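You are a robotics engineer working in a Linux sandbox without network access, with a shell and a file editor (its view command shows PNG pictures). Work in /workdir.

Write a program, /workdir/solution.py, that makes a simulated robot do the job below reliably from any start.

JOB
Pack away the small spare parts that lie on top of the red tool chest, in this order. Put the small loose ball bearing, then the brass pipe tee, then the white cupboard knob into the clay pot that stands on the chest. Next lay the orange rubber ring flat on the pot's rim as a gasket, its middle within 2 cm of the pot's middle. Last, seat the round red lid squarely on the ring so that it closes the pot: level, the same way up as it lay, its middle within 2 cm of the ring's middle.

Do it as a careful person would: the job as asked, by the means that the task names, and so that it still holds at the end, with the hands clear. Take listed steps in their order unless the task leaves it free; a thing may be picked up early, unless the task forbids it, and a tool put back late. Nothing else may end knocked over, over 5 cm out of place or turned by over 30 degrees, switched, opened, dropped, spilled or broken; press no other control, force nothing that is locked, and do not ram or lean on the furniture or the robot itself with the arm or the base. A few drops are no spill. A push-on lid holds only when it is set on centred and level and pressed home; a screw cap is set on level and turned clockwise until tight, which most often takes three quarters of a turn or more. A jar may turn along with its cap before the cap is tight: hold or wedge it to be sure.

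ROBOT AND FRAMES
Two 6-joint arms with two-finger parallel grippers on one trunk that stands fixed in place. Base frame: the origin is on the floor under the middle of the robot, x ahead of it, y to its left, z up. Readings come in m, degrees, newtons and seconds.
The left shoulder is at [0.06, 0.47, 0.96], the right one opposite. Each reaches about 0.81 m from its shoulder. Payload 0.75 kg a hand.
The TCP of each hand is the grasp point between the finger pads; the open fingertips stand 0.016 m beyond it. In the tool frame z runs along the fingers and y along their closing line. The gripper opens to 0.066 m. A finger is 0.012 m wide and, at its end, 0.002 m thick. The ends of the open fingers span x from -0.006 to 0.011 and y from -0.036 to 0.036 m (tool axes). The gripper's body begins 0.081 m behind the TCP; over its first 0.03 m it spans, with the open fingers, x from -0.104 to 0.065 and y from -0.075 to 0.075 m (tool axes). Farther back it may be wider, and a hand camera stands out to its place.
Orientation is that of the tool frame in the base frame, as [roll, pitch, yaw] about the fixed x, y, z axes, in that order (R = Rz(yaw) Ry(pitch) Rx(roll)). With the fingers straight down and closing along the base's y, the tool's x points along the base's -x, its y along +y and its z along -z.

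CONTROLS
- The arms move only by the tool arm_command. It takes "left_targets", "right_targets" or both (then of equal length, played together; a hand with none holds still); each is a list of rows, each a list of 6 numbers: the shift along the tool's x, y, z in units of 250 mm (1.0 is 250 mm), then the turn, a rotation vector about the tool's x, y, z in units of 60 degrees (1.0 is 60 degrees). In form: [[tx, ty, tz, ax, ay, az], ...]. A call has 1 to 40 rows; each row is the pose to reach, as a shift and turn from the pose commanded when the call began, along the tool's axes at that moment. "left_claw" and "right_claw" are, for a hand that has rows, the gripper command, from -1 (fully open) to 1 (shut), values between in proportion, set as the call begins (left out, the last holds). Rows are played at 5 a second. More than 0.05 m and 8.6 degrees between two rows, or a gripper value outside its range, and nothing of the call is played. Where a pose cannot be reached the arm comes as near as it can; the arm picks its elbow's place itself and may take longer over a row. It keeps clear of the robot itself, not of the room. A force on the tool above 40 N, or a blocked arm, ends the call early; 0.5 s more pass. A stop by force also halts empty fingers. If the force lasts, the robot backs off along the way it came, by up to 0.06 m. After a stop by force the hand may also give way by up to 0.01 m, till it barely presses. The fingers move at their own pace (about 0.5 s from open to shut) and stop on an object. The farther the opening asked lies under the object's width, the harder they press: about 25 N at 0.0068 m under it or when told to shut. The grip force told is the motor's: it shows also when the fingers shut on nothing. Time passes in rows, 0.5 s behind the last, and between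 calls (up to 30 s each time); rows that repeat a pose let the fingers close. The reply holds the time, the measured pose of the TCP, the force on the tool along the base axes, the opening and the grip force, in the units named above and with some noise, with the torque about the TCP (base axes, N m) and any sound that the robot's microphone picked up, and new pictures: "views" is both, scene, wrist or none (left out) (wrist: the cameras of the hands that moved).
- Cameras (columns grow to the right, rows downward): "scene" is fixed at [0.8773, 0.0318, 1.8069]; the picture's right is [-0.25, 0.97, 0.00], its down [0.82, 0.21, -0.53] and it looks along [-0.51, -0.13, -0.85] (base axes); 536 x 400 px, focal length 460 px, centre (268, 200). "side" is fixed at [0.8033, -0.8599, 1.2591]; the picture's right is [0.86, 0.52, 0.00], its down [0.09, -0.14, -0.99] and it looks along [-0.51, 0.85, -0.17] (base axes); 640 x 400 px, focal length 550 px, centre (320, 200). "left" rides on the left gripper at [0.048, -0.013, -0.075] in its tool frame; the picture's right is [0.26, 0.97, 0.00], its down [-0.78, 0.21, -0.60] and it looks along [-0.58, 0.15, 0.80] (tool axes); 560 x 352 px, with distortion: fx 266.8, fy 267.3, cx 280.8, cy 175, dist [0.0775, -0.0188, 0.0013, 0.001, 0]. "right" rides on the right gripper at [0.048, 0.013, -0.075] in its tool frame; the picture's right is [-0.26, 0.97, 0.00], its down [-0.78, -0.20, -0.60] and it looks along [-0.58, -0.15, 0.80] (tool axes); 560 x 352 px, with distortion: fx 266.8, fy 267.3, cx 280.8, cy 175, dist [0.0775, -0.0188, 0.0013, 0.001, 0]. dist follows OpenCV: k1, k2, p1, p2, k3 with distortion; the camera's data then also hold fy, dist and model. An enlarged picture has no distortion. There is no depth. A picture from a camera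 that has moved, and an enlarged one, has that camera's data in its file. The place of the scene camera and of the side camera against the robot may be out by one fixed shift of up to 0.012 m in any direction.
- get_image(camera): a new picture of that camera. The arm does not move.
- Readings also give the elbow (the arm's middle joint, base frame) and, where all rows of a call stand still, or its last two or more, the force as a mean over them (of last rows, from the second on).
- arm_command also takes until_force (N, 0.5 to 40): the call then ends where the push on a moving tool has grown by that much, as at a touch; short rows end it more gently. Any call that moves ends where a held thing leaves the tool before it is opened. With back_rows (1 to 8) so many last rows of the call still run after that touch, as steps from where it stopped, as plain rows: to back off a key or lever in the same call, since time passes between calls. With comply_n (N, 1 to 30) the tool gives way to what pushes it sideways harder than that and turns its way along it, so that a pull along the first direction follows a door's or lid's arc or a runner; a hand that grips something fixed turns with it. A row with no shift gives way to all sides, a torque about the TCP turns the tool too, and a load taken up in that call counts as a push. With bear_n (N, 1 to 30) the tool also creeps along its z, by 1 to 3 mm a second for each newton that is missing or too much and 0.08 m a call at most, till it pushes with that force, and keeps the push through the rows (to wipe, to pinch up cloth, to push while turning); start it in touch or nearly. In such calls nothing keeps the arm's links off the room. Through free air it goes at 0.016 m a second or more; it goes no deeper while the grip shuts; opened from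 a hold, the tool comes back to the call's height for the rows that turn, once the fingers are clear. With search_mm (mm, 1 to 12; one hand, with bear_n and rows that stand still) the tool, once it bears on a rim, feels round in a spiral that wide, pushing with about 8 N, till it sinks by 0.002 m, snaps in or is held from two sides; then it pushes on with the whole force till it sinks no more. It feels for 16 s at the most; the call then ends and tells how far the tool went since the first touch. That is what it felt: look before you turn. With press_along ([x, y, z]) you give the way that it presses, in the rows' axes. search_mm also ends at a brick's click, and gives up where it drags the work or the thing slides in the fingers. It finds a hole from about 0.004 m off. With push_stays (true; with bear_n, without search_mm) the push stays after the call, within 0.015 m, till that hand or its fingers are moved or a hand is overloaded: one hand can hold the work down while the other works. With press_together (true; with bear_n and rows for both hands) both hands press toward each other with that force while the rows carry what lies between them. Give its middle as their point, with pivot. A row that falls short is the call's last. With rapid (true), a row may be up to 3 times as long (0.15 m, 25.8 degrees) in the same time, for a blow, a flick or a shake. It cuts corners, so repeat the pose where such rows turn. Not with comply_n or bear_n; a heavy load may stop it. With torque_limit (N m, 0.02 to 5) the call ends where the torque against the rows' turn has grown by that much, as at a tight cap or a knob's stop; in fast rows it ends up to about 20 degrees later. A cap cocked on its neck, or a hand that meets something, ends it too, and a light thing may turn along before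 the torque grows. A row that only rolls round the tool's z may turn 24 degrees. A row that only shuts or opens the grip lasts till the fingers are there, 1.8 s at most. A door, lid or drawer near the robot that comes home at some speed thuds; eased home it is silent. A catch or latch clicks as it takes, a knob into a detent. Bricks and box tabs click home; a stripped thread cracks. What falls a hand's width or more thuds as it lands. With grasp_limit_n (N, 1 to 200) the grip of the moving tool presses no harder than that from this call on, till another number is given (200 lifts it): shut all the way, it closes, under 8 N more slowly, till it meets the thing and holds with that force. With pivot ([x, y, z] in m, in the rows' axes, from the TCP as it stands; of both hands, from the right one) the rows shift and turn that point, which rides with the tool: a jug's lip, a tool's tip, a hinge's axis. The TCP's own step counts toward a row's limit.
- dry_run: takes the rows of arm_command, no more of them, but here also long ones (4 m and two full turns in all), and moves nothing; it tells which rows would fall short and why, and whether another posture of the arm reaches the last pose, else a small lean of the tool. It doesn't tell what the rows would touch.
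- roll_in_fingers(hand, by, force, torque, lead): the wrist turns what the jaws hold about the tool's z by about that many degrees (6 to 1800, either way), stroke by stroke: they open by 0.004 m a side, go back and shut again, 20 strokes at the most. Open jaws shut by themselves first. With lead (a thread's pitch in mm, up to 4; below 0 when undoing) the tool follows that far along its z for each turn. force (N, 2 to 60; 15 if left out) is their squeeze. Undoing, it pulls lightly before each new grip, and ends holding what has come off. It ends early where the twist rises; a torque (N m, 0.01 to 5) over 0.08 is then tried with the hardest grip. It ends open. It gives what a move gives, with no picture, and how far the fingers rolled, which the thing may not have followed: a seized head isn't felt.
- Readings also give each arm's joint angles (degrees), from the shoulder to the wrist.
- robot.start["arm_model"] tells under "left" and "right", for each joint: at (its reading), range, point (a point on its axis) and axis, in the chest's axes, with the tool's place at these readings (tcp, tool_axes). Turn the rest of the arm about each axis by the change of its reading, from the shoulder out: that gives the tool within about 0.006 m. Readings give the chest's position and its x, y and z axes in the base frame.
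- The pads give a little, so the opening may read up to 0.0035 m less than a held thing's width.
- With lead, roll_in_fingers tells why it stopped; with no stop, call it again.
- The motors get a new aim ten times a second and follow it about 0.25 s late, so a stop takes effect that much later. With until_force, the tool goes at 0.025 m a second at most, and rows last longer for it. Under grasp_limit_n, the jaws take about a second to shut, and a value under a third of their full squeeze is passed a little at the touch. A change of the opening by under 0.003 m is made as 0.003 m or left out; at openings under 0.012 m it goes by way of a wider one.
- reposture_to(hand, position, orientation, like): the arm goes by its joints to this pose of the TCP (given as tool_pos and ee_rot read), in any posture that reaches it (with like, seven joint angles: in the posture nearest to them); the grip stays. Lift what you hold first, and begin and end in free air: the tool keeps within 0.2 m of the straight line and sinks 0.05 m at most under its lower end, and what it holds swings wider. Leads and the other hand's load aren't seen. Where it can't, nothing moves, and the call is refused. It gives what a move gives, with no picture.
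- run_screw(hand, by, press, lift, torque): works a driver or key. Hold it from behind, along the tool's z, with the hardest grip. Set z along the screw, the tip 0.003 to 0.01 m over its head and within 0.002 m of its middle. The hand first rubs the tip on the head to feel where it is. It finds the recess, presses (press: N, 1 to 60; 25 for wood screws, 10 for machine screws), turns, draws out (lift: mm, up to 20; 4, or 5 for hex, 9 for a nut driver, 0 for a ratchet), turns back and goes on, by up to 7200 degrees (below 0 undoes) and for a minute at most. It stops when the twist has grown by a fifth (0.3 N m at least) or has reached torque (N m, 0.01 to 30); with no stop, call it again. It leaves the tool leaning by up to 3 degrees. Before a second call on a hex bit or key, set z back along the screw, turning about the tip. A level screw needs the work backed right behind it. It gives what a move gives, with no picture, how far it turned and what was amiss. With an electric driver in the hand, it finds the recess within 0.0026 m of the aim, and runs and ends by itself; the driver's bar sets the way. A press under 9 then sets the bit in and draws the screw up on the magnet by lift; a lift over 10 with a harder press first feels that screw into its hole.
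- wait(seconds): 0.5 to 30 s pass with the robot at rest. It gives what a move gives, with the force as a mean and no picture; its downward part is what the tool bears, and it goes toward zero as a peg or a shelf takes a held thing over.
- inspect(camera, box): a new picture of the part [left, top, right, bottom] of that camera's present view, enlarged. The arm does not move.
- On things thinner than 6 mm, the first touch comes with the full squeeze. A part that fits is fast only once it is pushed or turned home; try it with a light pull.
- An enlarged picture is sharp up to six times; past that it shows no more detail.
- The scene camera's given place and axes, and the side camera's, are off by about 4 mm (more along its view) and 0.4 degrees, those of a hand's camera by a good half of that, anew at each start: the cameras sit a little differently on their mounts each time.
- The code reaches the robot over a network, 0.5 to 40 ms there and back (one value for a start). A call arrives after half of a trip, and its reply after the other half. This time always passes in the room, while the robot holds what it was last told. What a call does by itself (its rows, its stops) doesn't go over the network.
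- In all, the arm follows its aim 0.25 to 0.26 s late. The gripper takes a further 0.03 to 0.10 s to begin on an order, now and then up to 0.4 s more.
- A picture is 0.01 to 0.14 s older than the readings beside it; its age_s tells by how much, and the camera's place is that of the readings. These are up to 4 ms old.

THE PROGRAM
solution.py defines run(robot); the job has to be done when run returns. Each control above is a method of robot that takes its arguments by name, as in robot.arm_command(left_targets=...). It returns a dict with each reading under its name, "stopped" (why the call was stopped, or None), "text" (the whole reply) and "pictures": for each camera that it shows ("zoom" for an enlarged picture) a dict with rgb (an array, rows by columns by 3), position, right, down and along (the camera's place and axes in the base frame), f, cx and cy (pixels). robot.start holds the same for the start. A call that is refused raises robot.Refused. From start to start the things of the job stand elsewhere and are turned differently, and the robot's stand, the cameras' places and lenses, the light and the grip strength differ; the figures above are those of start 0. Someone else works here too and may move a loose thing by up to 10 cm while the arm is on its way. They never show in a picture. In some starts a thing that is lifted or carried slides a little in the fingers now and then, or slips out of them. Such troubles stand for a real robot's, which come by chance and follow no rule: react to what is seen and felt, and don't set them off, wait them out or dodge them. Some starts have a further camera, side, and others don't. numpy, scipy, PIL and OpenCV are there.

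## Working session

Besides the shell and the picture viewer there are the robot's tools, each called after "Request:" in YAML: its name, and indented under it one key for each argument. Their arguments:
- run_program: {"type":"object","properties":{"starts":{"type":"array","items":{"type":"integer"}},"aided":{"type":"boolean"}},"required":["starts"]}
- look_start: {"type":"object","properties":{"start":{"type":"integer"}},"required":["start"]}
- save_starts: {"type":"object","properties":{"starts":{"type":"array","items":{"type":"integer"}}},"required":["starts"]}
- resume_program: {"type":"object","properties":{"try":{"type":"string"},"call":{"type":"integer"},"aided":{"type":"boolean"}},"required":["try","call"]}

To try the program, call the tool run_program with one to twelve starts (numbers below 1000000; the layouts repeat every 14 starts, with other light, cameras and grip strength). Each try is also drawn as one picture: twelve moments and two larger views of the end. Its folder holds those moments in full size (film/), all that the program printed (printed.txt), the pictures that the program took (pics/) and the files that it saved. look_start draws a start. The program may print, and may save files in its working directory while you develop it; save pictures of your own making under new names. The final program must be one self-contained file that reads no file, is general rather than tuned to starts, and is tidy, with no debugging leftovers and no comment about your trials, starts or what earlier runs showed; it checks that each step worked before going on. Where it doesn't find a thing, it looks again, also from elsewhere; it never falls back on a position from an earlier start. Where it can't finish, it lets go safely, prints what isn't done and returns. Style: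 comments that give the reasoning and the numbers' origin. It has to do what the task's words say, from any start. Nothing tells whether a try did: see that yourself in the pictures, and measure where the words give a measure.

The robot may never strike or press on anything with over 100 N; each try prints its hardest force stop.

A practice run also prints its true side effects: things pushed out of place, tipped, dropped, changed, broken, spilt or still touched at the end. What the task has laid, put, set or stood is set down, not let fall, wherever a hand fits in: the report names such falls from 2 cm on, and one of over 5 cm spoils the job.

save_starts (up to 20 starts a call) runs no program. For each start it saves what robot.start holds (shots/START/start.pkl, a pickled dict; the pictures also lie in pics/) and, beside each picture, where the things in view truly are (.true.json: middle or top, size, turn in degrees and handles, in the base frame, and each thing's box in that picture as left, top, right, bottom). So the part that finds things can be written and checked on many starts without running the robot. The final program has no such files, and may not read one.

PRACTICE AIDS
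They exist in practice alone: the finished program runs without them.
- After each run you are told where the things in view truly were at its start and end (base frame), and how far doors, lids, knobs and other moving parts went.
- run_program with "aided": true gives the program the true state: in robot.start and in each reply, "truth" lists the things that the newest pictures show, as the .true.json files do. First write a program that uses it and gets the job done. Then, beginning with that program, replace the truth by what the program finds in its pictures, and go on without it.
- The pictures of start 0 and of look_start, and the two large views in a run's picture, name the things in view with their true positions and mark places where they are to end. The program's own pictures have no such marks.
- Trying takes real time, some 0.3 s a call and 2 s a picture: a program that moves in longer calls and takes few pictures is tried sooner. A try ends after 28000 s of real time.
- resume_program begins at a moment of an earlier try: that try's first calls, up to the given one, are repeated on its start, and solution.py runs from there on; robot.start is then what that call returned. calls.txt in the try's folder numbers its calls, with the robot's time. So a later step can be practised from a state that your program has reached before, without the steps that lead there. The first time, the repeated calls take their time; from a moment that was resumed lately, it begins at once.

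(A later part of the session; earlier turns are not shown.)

View /tmp/sc0.png

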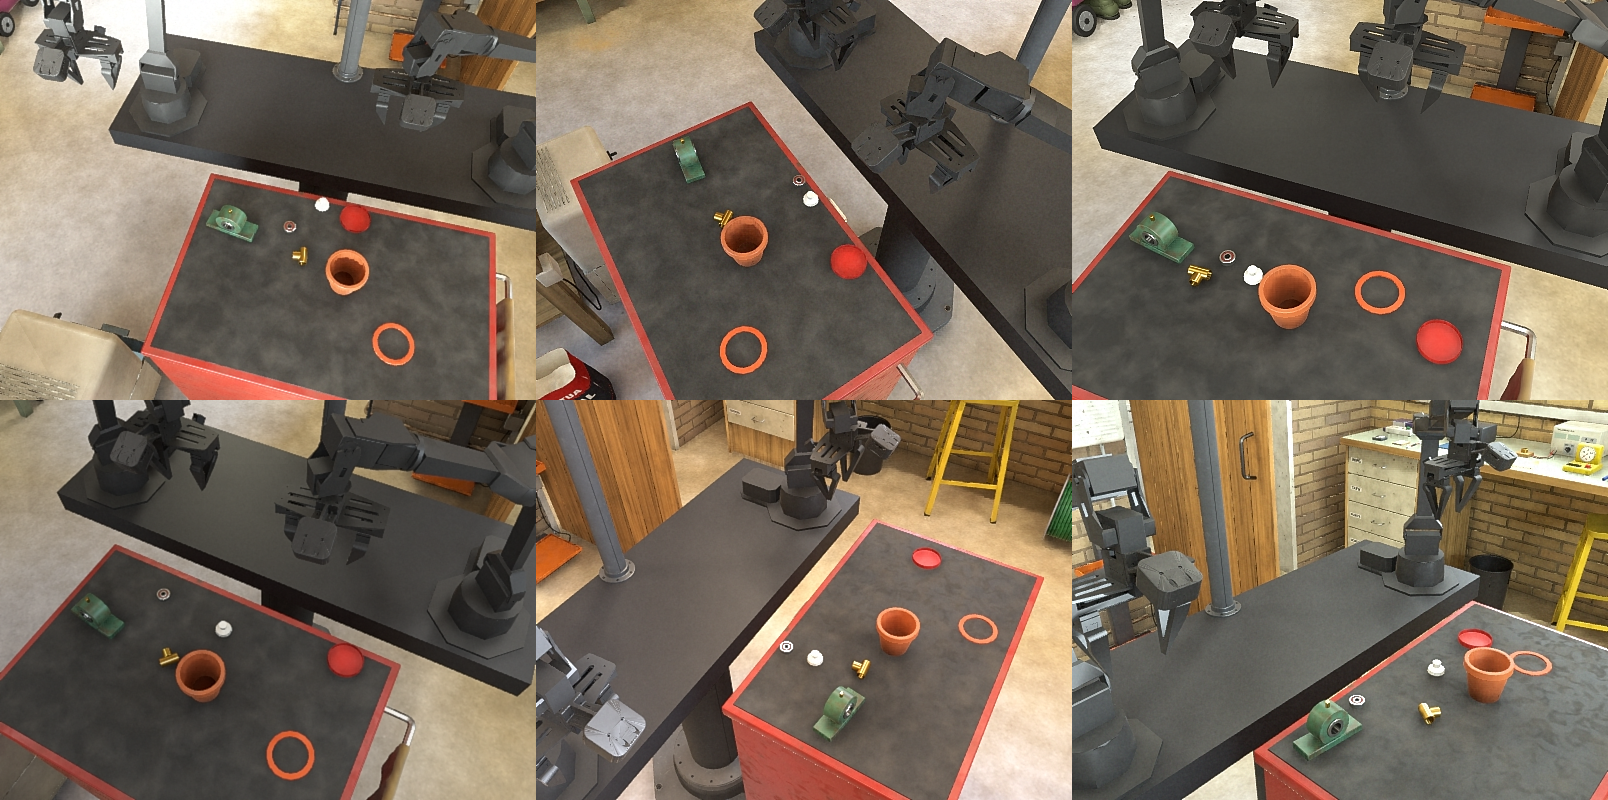

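View /tmp/sc6.png

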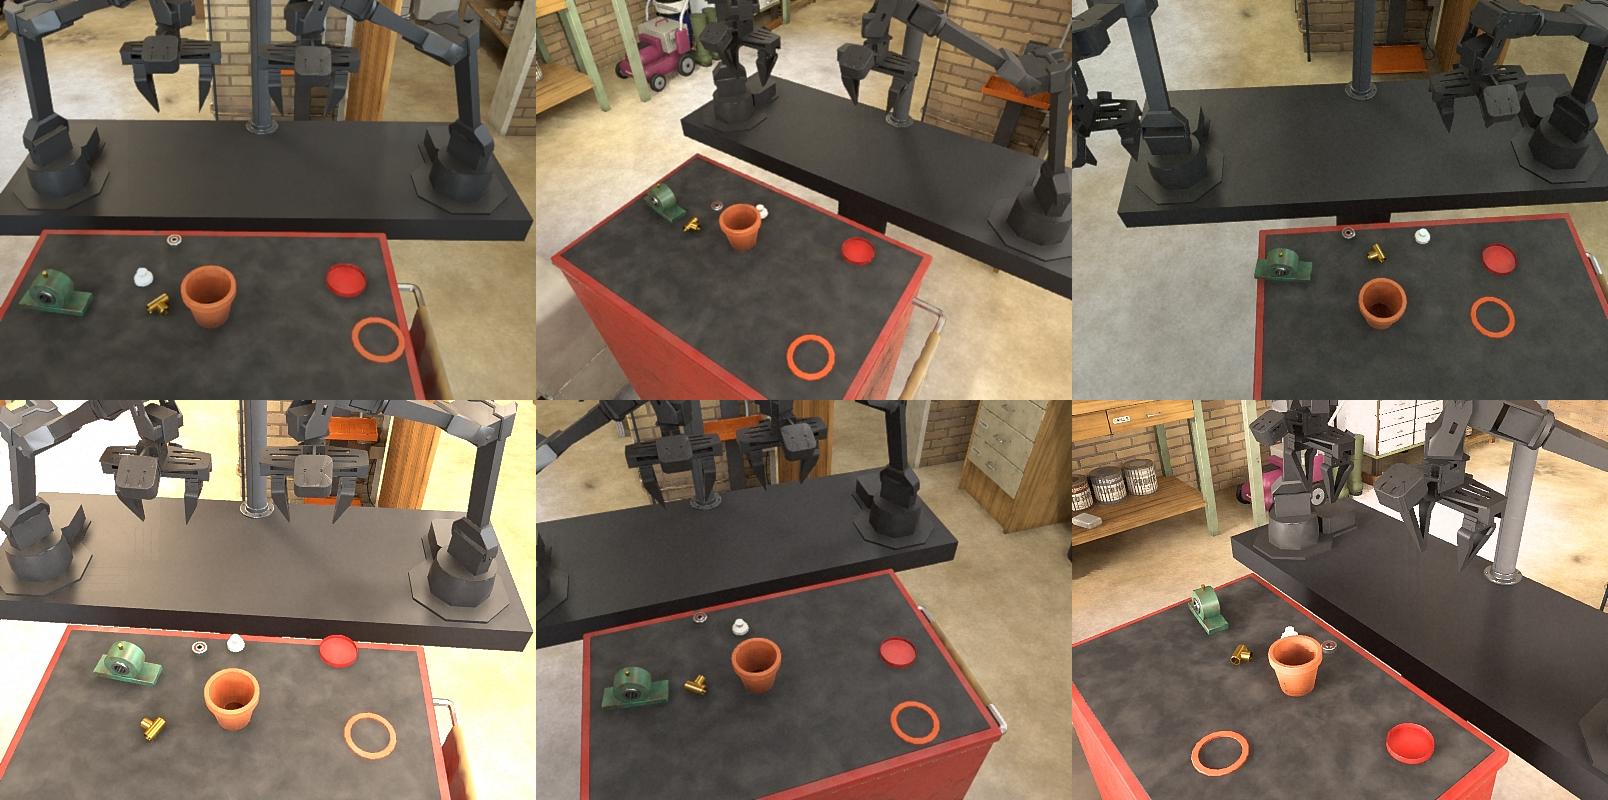

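View /tmp/sc12.png

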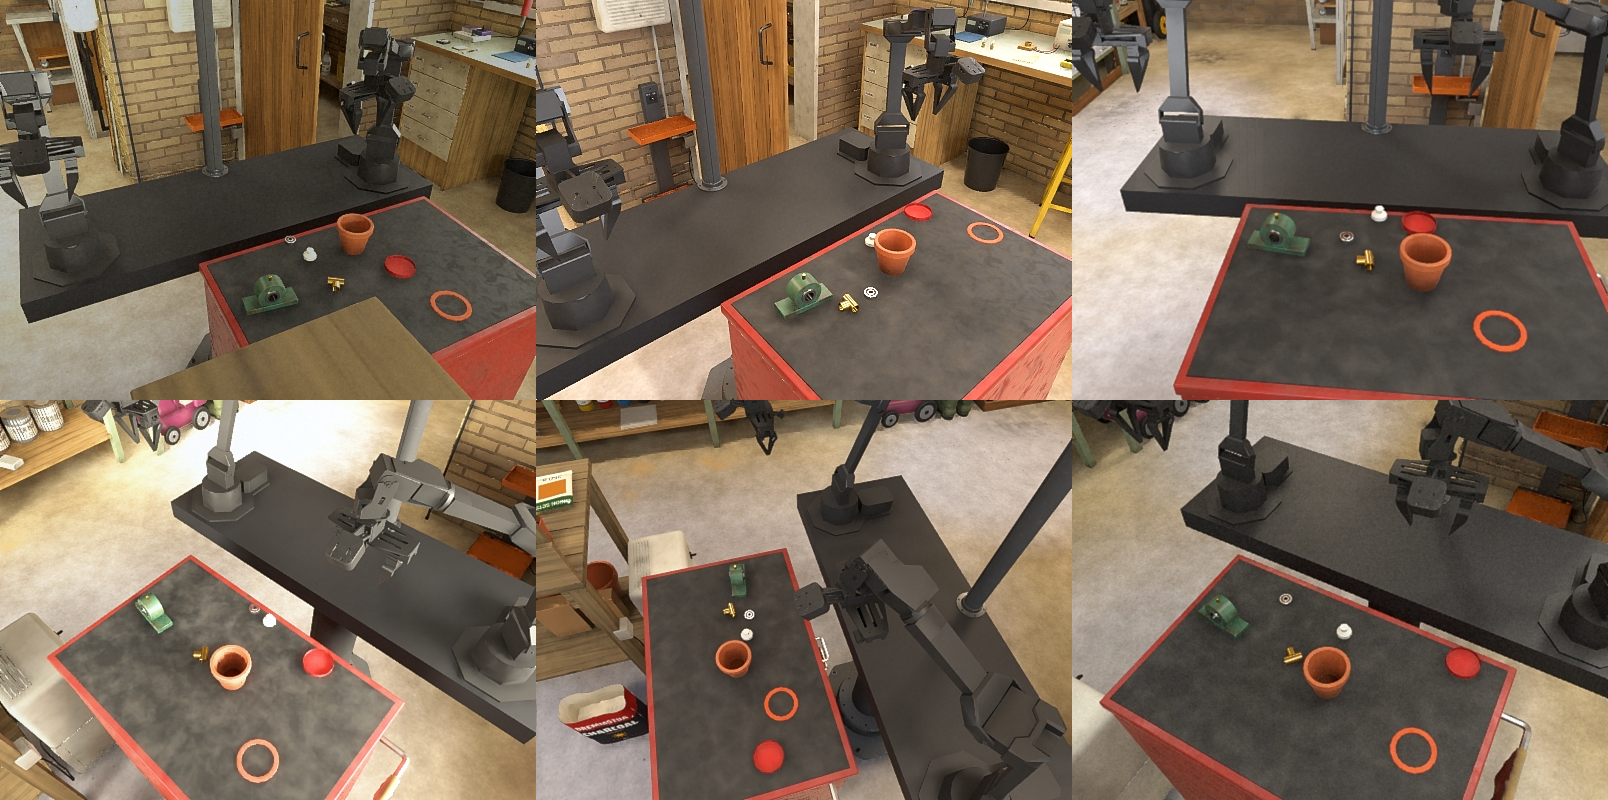

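```bash
mkdir -p /workdir/dev; cd /workdir; cat > dev/base0.py <<'E'
import numpy as np, pickle, cv2
from scipy.spatial.transform import Rotation as Rot
LOG=[]
def rot(r,a): return Rot.from_euler('xyz',r[a+'_ee_rot'],degrees=True).as_matrix()
def pos(r,a): return np.array(r[a+'_tool_pos'])
def toolR(az,tilt):
    return Rot.from_euler('z',az,degrees=True).as_matrix()@Rot.from_euler('y',-tilt,degrees=True).as_matrix()@np.diag([-1.,1,-1])
def proj(c,p):
    d=np.array(p)-c['position']; z=d@c['along']
    return np.array([c['cx']+c['f']*(d@c['right'])/z,c['cy']+c['f']*(d@c['down'])/z]),z
class B:
    def __init__(s,robot): s.rb=robot; s.r=robot.start; LOG.append(('start',robot.start))
    def call(s,name,**k):
        r=getattr(s.rb,name)(**k); LOG.append((name,r,k))
        if 'left_tool_pos' in r: s.r=r
        return r
    def go(s,a,p,R,claw=None,step=0.03,hold=0,**k):
        p0,R0=pos(s.r,a),rot(s.r,a)
        d=R0.T@(np.array(p)-p0); w=Rot.from_matrix(R0.T@R).as_rotvec(degrees=True)
        n=int(max(1,np.ceil(np.linalg.norm(d)/step),np.ceil(np.linalg.norm(w)/7)))
        rows=[list(d*i/n/0.25)+list(w*i/n/60) for i in list(range(1,n+1))+[n]*hold]
        k[a+'_targets']=rows
        if claw is not None: k[a+'_claw']=claw
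        r=s.call('arm_command',**k)
        print(a,'err',np.round((pos(r,a)-p)*1000,1),np.round(Rot.from_matrix(rot(r,a)@R.T).as_rotvec(degrees=True),1),'F',r[a+'_wrist_force'],'gap',r[a+'_finger_gap'],r['stopped'],'t',r['time_s'])
        return r
    def zoom(s,cam,p,half):
        c=s.rb.start['pictures'][cam]; uv,z=proj(c,p); h=half*c['f']/z
        return s.call('inspect',camera=cam,box=[int(uv[0]-h),int(uv[1]-h),int(uv[0]+h),int(uv[1]+h)])
    def save(s): pickle.dump(LOG,open('log.pkl','wb'))
E
cat dev/base0.py > solution.py; cat >> solution.py <<'E'
def run(robot):
    b=B(robot)
    T={t['name']:t for t in robot.start['truth']} if isinstance(robot.start['truth'],list) else robot.start['truth']
    print(robot.start['truth'])
    try:
        for n in ['ball bearing','pipe tee','cupboard knob','clay pot','rubber jar ring','spare jar lid','bearing block']:
            for cam in ['scene','side']:
                r=b.zoom(cam,T[n]['centre'],max(0.04,max(T[n]['size'])*0.7))
        print(r['text']); print({k:(v if k!='rgb' else v.shape) for k,v in r['pictures']['zoom'].items()})
        r=b.go('left',[0.42,0.2,1.05],toolR(-35,10),views='both'); print(r['text'])
        r=b.go('left',[0.42,0.2,1.05],toolR(-35,10),views='wrist')
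        r=b.go('left',[0.35,0.2,1.0],toolR(-35,0),claw=0.2,views='wrist')
        r=b.go('left',[0.35,0.2,1.0],toolR(-35,0),claw=1,hold=3,views='wrist')
        r=b.go('right',[0.5,-0.4,1.1],toolR(30,0),claw=0.2,views='wrist')
        for az in (30,-15,-60):
            r=b.go('right',[0.5,-0.4,1.15],toolR(az,0),claw=0.2)
            b.zoom('side',pos(r,'right')+[0,0,0.05],0.11)
        print(robot.dry_run(left_targets=[[-1.5,0,0,0,0,0]])['text'])
    finally: b.save()
E
```

```text
(no output)
```

Request:
run_program:
  starts: [0]
  aided: true

```text
start 0: the program ran to its end; ended at 13 s after 26 calls; force stops 0; side effects: none; picture: runs/002_start0/film.png
truly, at the start (base frame, m): ball bearing middle [0.389, -0.045, 0.903], turned 64.0 degrees; clay pot middle [0.487, 0.092, 0.934], turned -60.0 degrees; pipe tee middle [0.454, -0.007, 0.907], turned -172.0 degrees; cupboard knob middle [0.314, 0.015, 0.91], turned 145.0 degrees; rubber jar ring middle [0.588, 0.208, 0.899], turned 11.0 degrees; spare jar lid middle [0.331, 0.094, 0.903], turned 25.0 degrees; tool chest spanners drawer middle [0.453, 0.07, 0.817], slid to 0.0 (shut 0.0, open 0.304); bearing block middle [0.417, -0.17, 0.935], turned -98.0 degrees
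truly, at the end (base frame, m): ball bearing middle [0.389, -0.045, 0.903], turned 64.0 degrees; clay pot middle [0.487, 0.092, 0.934], turned -60.0 degrees; pipe tee middle [0.454, -0.007, 0.907], turned -172.0 degrees; cupboard knob middle [0.314, 0.015, 0.91], turned 145.0 degrees; rubber jar ring middle [0.588, 0.208, 0.899], turned 11.0 degrees; spare jar lid middle [0.331, 0.094, 0.903], turned 25.0 degrees; tool chest spanners drawer middle [0.453, 0.07, 0.817], slid to 0.0 (shut 0.0, open 0.304); tool chest sockets drawer middle [0.45, 0.07, 0.747], slid to 0.0 (shut 0.0, open 0.304); bearing block middle [0.417, -0.17, 0.935], turned -98.0 degrees; wash leather middle [0.512, 0.47, 0.723], its own corners [[0.631, 0.481, 0.642], [0.405, 0.485, 0.639], [0.398, 0.459, 0.636], [0.623, 0.458, 0.632]], 9% lying open
truly, parts that move: tool chest spanners drawer slides from 0 (shut) to 304 (open) mm: 0 at the start, 0 to 0 on the way, 0 at the end; tool chest sockets drawer slides from 0 (shut) to 304 (open) mm: 0 at the start, 0 to 0 on the way, 0 at the end
ntre': [0.588, 0.208, 0.899], 'size': [0.08, 0.08, 0.003], 'yaw': 11.0, 'tilt': 0, 'foot_top_z': [0.898, 0.901]}, {'name': 'spare jar lid', 'centre': [0.331, 0.094, 0.903], 'size': [0.066, 0.066, 0.01], 'yaw': 25.0, 'tilt': 0, 'foot_top_z': [0.898, 0.908]}, {'name': 'tool chest spanners drawer', 'centre': [0.453, 0.07, 0.817], 'handles': [[0.258, 0.07, 0.832]], 'moves': 'slides', 'axis': [-1.0, 0.0, 0.0], 'now': 0.0, 'shut_open': [0.0, 0.304]}, {'name': 'bearing block', 'centre': [0.417, -0.17, 0.935], 'size': [0.11, 0.04, 0.074], 'yaw': -98.0, 'tilt': 0, 'foot_top_z': [0.898, 0.972]}]
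3.96 times; it has an f, cx and cy of its own
{'position': array([ 0.8033, -0.8599,  1.2591]), 'right': array([0.8572, 0.5151, 0.    ]), 'down': array([ 0.0856, -0.1424, -0.9861]), 'along': array([-0.5079,  0.8452, -0.1661]), 'f': 2176.2, 'cx': 258.6, 'cy': -289.1, 'age_s': 0.055, 'rgb': (400, 640, 3)}
left err [-1.3  0.4  7.3] [-0.4 -0.1  0.1] F [1.9, -1.3, 7.1] gap 0.0661 None t 2.3
time_s: 2.3
left_tool_pos: [0.4187, 0.2004, 1.0573]
left_ee_rot: [-179.7, 10.3, 145.2]
left_wrist_force: [1.9, -1.3, 7.1]
left_moment: [0.38, 0.29, 0.02]
left_finger_gap: 0.0661
left_gripper_force: 0.0
left_joint angles: [37.0, 10.5, 0.0, 77.6, 0.0, 81.6, 2.1]
left_elbow: [0.1512, 0.4019, 1.2438]
right_tool_pos: [0.3006, -0.4703, 1.1581]
right_ee_rot: [180.0, -0.4, 179.8]
right_wrist_force: [-1.1, 0.9, -1.4]
right_moment: [-0.07, -0.25, -0.09]
right_finger_gap: 0.0661
right_gripper_force: 0.0
right_joint angles: [0.0, -19.2, 0.0, 90.7, 0.0, 108.9, 0.1]
right_elbow: [0.018, -0.4699, 1.263]
left joints allow a turn about the tool's z of: [170.0, -170.0]
chest position: [-0.0001, 0.0001, 0.9598]
chest axes: [[1.0, 0.0, 0.0], [0.0, 1.0, 0.0], [0.0, 0.0, 1.0]]
left err [ 0.7  0.1 -1.1] [-0.4  0.1  0. ] F [1.4, -2.8, 7.4] gap 0.0661 None t 3.1
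left err [  2.6   0.5 -14.2] [ 1.3  1.  -0.1] F [14.3, -12.7, 1.8] gap 0.0258 None t 4.3
left err [-2.   0.9 -3.7] [ 0.4  0.4 -0.1] F [1.9, -1.0, -8.1] gap 0.0 None t 5.6
right err [-1.2 -1.5  0.8] [-0.   0.2 -0.5] F [-18.7, -3.6, -11.5] gap 0.0258 None t 7.8
right err [1.5 0.2 0.1] [ 0.  -0.2 -0.2] F [-21.7, -4.4, -15.2] gap 0.0258 None t 8.7
right err [ 1.9  1.1 -4. ] [-0.1  0.4  1.2] F [12.3, 1.5, 11.9] gap 0.0258 None t 10.7
right err [ 1.8  1.3 -3.1] [-0.1  0.4 -0.2] F [-7.1, -2.0, -9.7] gap 0.0258 None t 12.6
left hand would fall short: row 1 (row 1: the arm is stretched; short by 0.214 m and 0.0 degrees; no clear posture reaches the last pose from here)
```

```bash
cd /workdir; ls runs/002_start0 runs/002_start0/*/; cat runs/002_start0/calls.txt | cut -c1-200| head -40; python3 -c "
import pickle,cv2,numpy as np
L=pickle.load(open('runs/002_start0/log.pkl','rb'))
z=[e[1]['pictures']['zoom']['rgb'][...,::-1] for e in L if e[0]=='inspect']
print([a.shape for a in z])
z=[cv2.resize(a,(380,380)) for a in z]
cv2.imwrite('/tmp/a.png',np.vstack([np.hstack(z[0:8:2]),np.hstack(z[1:8:2])]))
cv2.imwrite('/tmp/b.png',np.vstack([np.hstack(z[8:12]),np.hstack(z[13:17])]))
w=[p['rgb'][...,::-1] for e in L if e[0]=='arm_command' for c,p in e[1]['pictures'].items() if c in('left','right')]
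print(len(w))
cv2.imwrite('/tmp/c.png',np.vstack([np.hstack(w[-4:-2]),np.hstack(w[-2:])]))
"
```

```text
runs/002_start0:
calls.txt
film
film.png
log.pkl
pics
printed.txt
solution.py

runs/002_start0/film/:
00_0s.png
01_0s.png
02_2s.png
03_2s.png
04_2s.png
05_2s.png
06_8s.png
07_8s.png
08_8s.png
09_8s.png
10_13s.png
11_13s.png

runs/002_start0/pics/:
000_left.json
000_left.png
000_right.json
000_right.png
000_scene.json
000_scene.png
000_side.json
000_side.png
001_zoom.json
001_zoom.png
002_zoom.json
002_zoom.png
003_zoom.json
003_zoom.png
004_zoom.json
004_zoom.png
005_zoom.json
005_zoom.png
006_zoom.json
006_zoom.png
007_zoom.json
007_zoom.png
008_zoom.json
008_zoom.png
009_zoom.json
009_zoom.png
010_zoom.json
010_zoom.png
011_zoom.json
011_zoom.png
012_zoom.json
012_zoom.png
013_zoom.json
013_zoom.png
014_zoom.json
014_zoom.png
015_left.json
015_left.png
015_scene.json
015_scene.png
016_left.json
016_left.png
017_left.json
017_left.png
018_left.json
018_left.png
019_right.json
019_right.png
022_zoom.json
022_zoom.png
024_zoom.json
024_zoom.png
026_zoom.json
026_zoom.png
1 0.0 s inspect
2 0.1 s inspect
3 0.1 s inspect
4 0.1 s inspect
5 0.1 s inspect
6 0.2 s inspect
7 0.2 s inspect
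8 0.2 s inspect
9 0.2 s inspect
10 0.3 s inspect
11 0.3 s inspect
12 0.3 s inspect
13 0.3 s inspect
14 0.4 s inspect
15 2.3 s arm_command
16 3.1 s arm_command
17 4.3 s arm_command
18 5.6 s arm_command
19 7.8 s arm_command
20 8.7 s arm_command
21 8.7 s inspect
22 10.7 s arm_command
23 10.7 s inspect
24 12.6 s arm_command
25 12.6 s inspect
26 12.6 s dry_run
[(400, 536, 3), (400, 640, 3), (400, 536, 3), (400, 640, 3), (400, 536, 3), (400, 640, 3), (400, 536, 3), (400, 640, 3), (400, 536, 3), (400, 640, 3), (400, 536, 3), (400, 640, 3), (400, 536, 3), (400, 640, 3), (400, 640, 3), (400, 640, 3), (400, 640, 3)]
5
```

View /tmp/a.png

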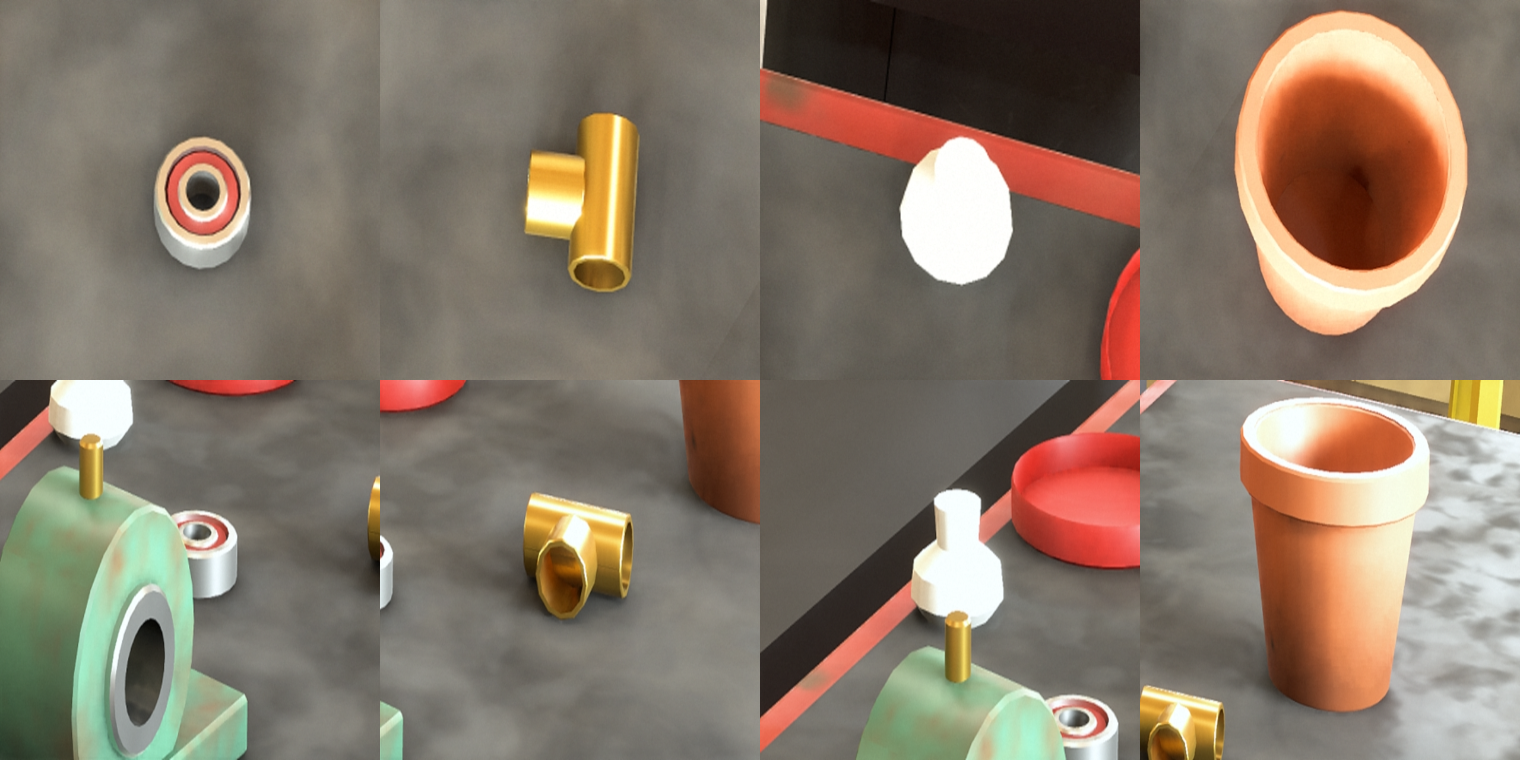

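View /tmp/b.png

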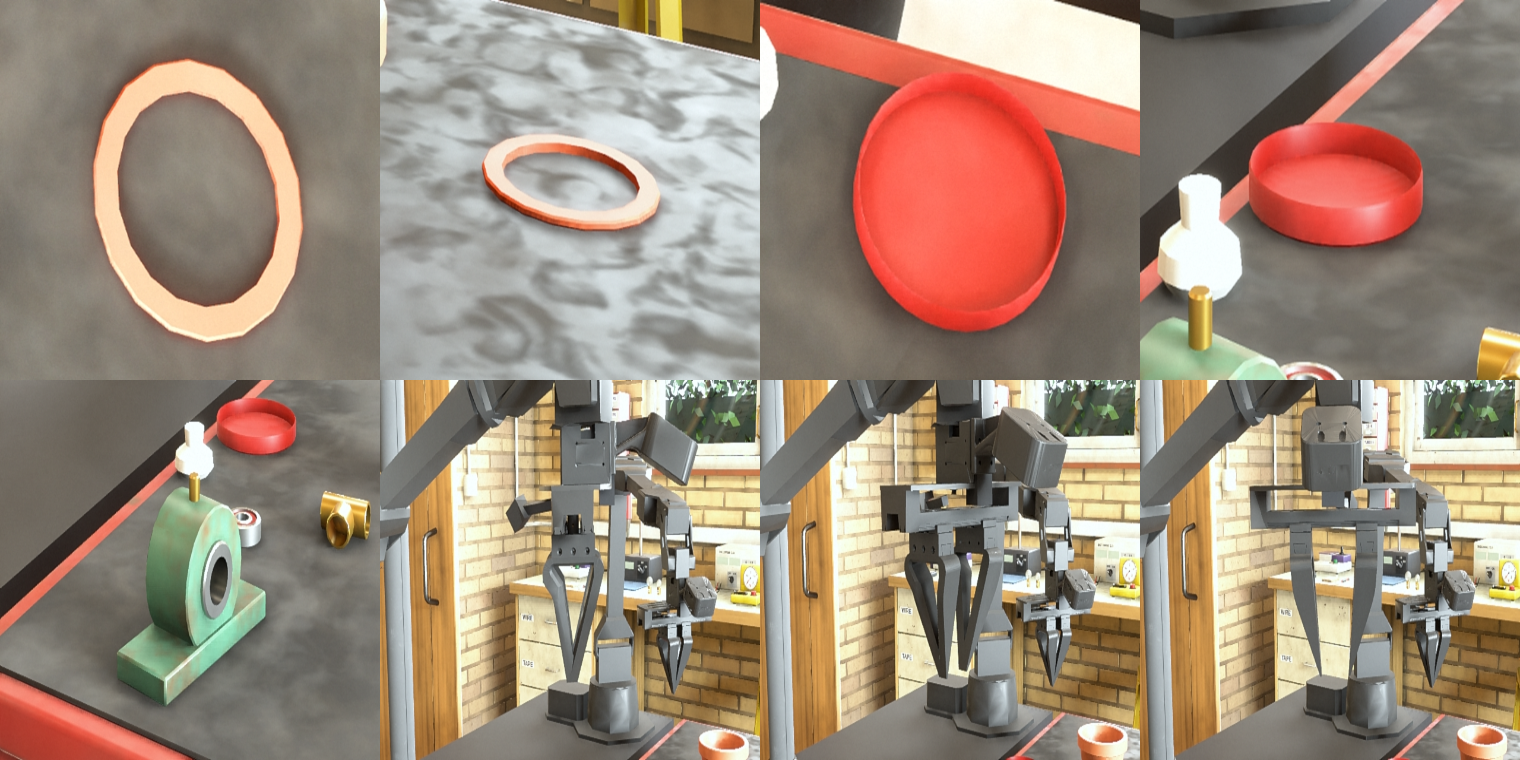

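View /tmp/c.png

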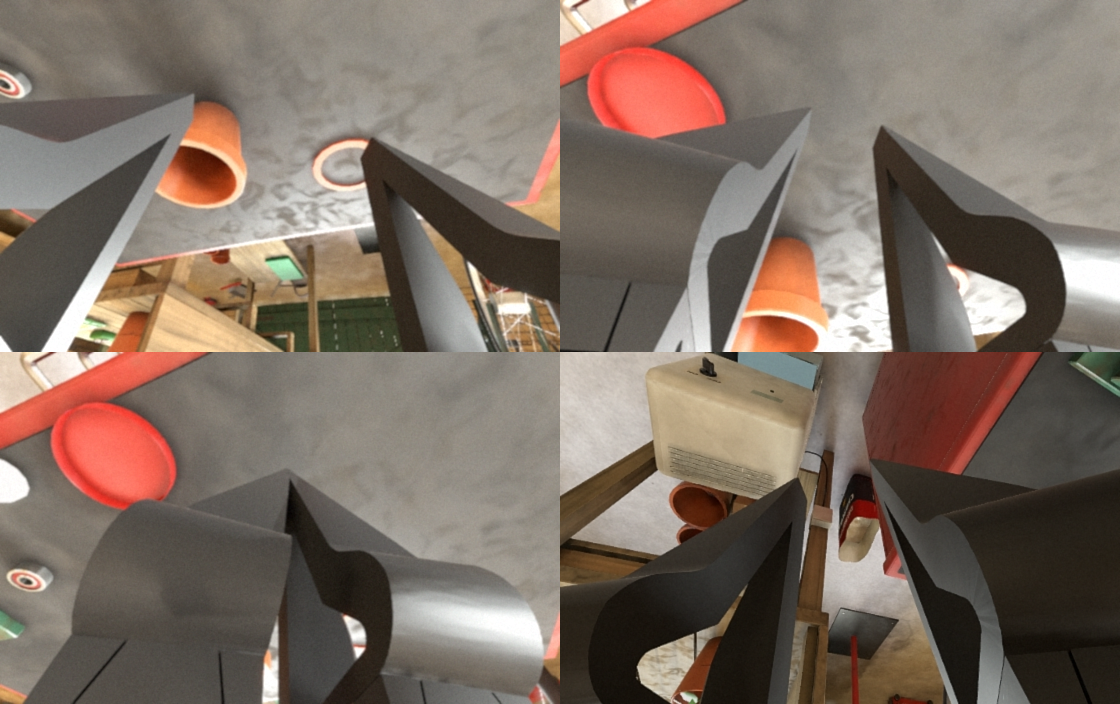

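```bash
cd /workdir; python3 -c "
import pickle,cv2,numpy as np
from scipy.spatial.transform import Rotation as Rot
L=pickle.load(open('runs/002_start0/log.pkl','rb'))
out=[]
last=None
for e in L:
    if e[0]=='arm_command': last=e[1]
    if e[0]=='inspect' and last is not None:
        c=e[1]['pictures']['zoom']; im=cv2.resize(c['rgb'][...,::-1],None,fx=3,fy=3,interpolation=cv2.INTER_CUBIC)
        p=np.array(last['right_tool_pos']);R=Rot.from_euler('xyz',last['right_ee_rot'],degrees=True).as_matrix()
        print(p,last['right_ee_rot'],c['f'],(p-c['position'])@c['along'])
        def pr(q):
            d=p+R@np.array(q)/1000-c['position'];z=d@c['along']
            return (int(3*(c['cx']+c['f']*d@c['right']/z)),int(3*(c['cy']+c['f']*d@c['down']/z)))
        for z in range(16,-100,-10):
            for x in range(-40,41,10):
                q=(x,-13,z) if len(out)==0 else (0,x,z)
                cv2.circle(im,pr(q),2,(0,255,255) if x else (0,0,255),-1)
        out.append(im[200:1100,650:1300])
cv2.imwrite('/tmp/a.png',np.hstack([out[0],out[2]]))
z=[e[1]['pictures']['zoom']['rgb'][...,::-1] for e in L if e[0]=='inspect']
cv2.imwrite('/tmp/b.png',np.vstack([np.hstack([z[5],z[7]]),np.hstack([z[3],z[11]])]))
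"
```

```text
[ 0.5015 -0.3998  1.1501] [-179.9, 0.2, -150.2] 1003.6 0.56026564
[ 0.5019 -0.3989  1.146 ] [-179.8, -0.4, 166.2] 1003.6 0.5615041700000001
[ 0.5018 -0.3987  1.1469] [-179.6, -0.1, 119.8] 1003.6 0.56157451
```

View /tmp/a.png

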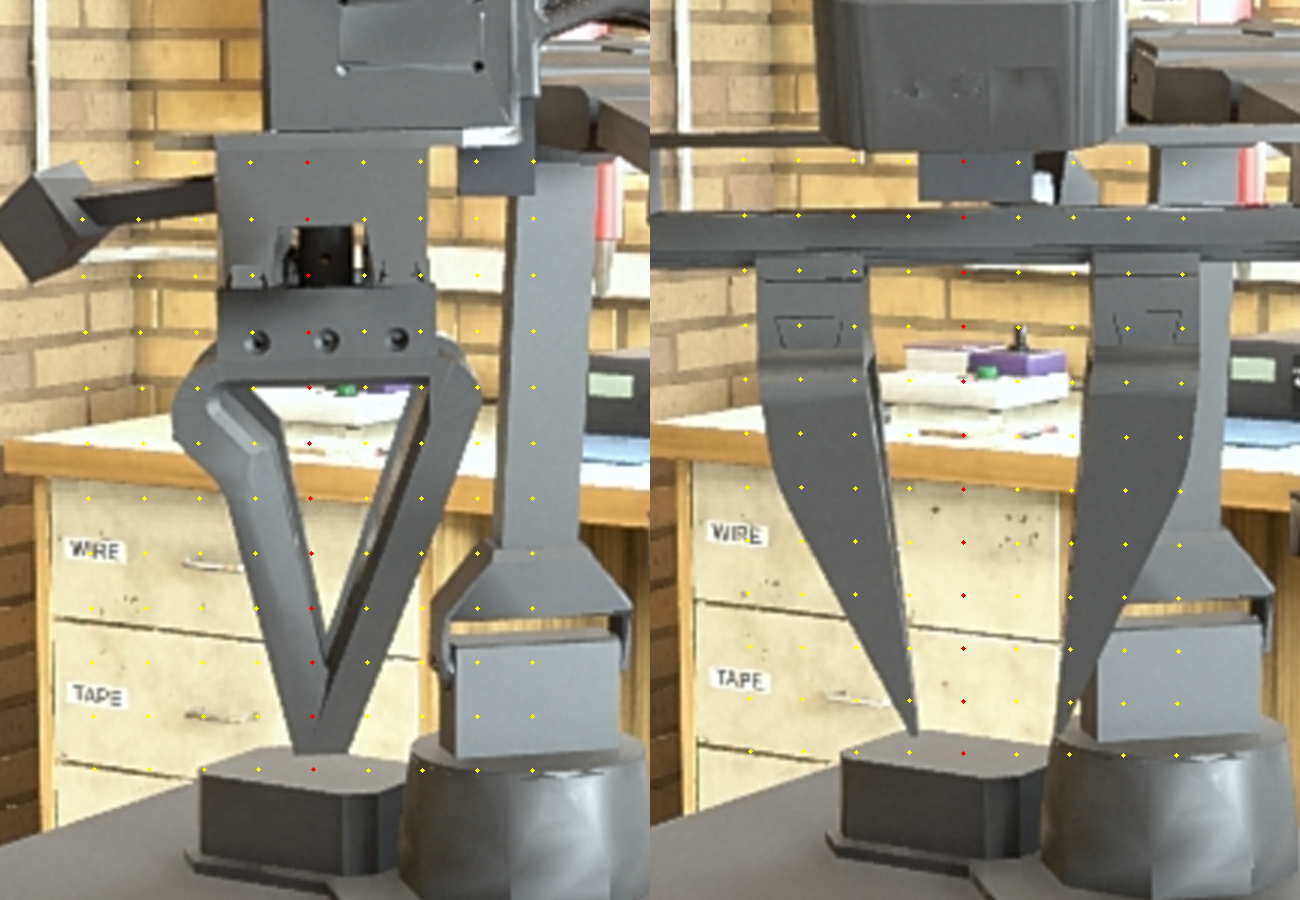

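View /tmp/b.png

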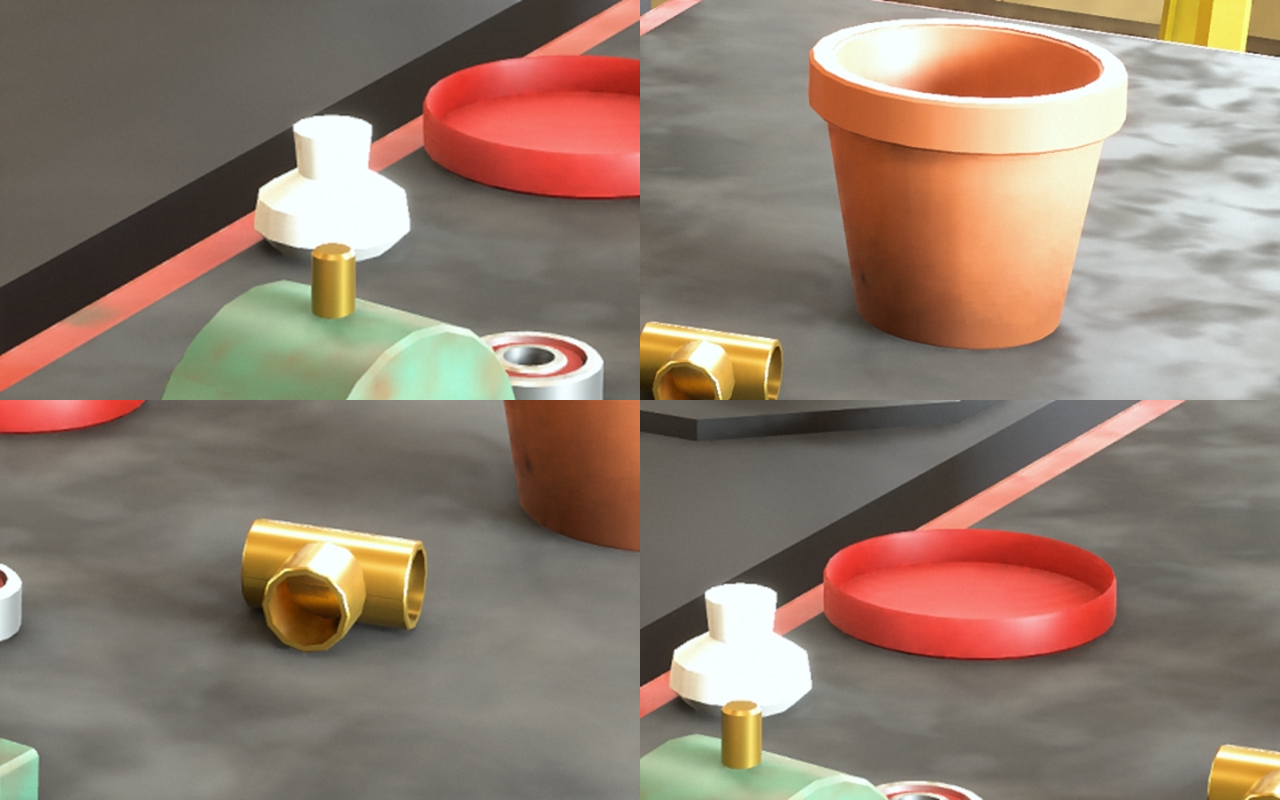

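```bash
cd /workdir; cat dev/base0.py > solution.py; cat >> solution.py <<'E'
SH={'left':np.array([0.06,0.47]),'right':np.array([0.06,-0.47])}
def run(robot):
    b=B(robot); rng=np.random.default_rng(1)
    T={t['name']:t for t in robot.start['truth']}
    try:
        for n in ['ball bearing','pipe tee','cupboard knob','clay pot','rubber jar ring','spare jar lid']:
            b.zoom('scene',T[n]['centre'],max(0.04,max(T[n]['size'])*0.7))
        def look(a,n,back,h,tilt,yaw=0,**k):
            c=np.array(T[n]['centre']); d=c[:2]-SH[a]; az=np.degrees(np.arctan2(d[1],d[0])); u=d/np.linalg.norm(d)
            p=np.r_[c[:2]+u*back,h]
            return b.go(a,p,toolR(az+yaw,tilt),**k)
        b.go('right',[0.3,-0.47,1.16],toolR(0,0))
        for n,back,h,tilt in [('clay pot',-0.05,1.10,10),('clay pot',-0.02,1.05,20),('clay pot',-0.01,1.01,20),('rubber jar ring',-0.03,1.05,25),('rubber jar ring',0,0.98,20),('rubber jar ring',0,0.95,15),
                              ('spare jar lid',0.0,1.05,0),('spare jar lid',0.0,0.97,0),('spare jar lid',0.0,1.15,-10),('clay pot',-0.1,1.15,0)]:
            look('left',n,back,h,tilt,views='wrist',claw=-1)
        p=np.array([0.40,0.2,1.08]); 
        for i in range(60):
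            s=[0.002,0.005,0.01,0.03][i%4 if i<40 else 0]
            p=p+rng.normal(size=3)*s; p=np.clip(p,[0.3,0.1,1.03],[0.48,0.3,1.12])
            r=b.call('arm_command',left_targets=[list((rot(b.r,'left').T@(rng.normal(size=3)*s if i%2 else p-pos(b.r,'left'))).clip(-0.08,0.08)/0.25*k/3)+list(rng.normal(size=3)*0*k) for k in (1,2,3)])
            if i%10==5: b.go('left',p,toolR(-35+rng.normal()*20,10+rng.normal()*8))
            if i%10==7: b.call('wait',seconds=1.0)
        b.go('left',[0.3,0.47,1.16],toolR(0,0))
        for n,back,h,tilt in [('clay pot',-0.12,1.15,10),('clay pot',-0.06,1.05,30),('clay pot',-0.02,1.01,35),('ball bearing',0,1.08,5),('ball bearing',0,1.0,5),('ball bearing',0,0.95,5),('ball bearing',0,1.03,5),('pipe tee',0,1.02,15),('cupboard knob',0,1.02,5),('cupboard knob',0,0.96,5)]:
            look('right',n,back,h,tilt,views='wrist',claw=-1)
    finally: b.save()
E
```

```text
(no output)
```

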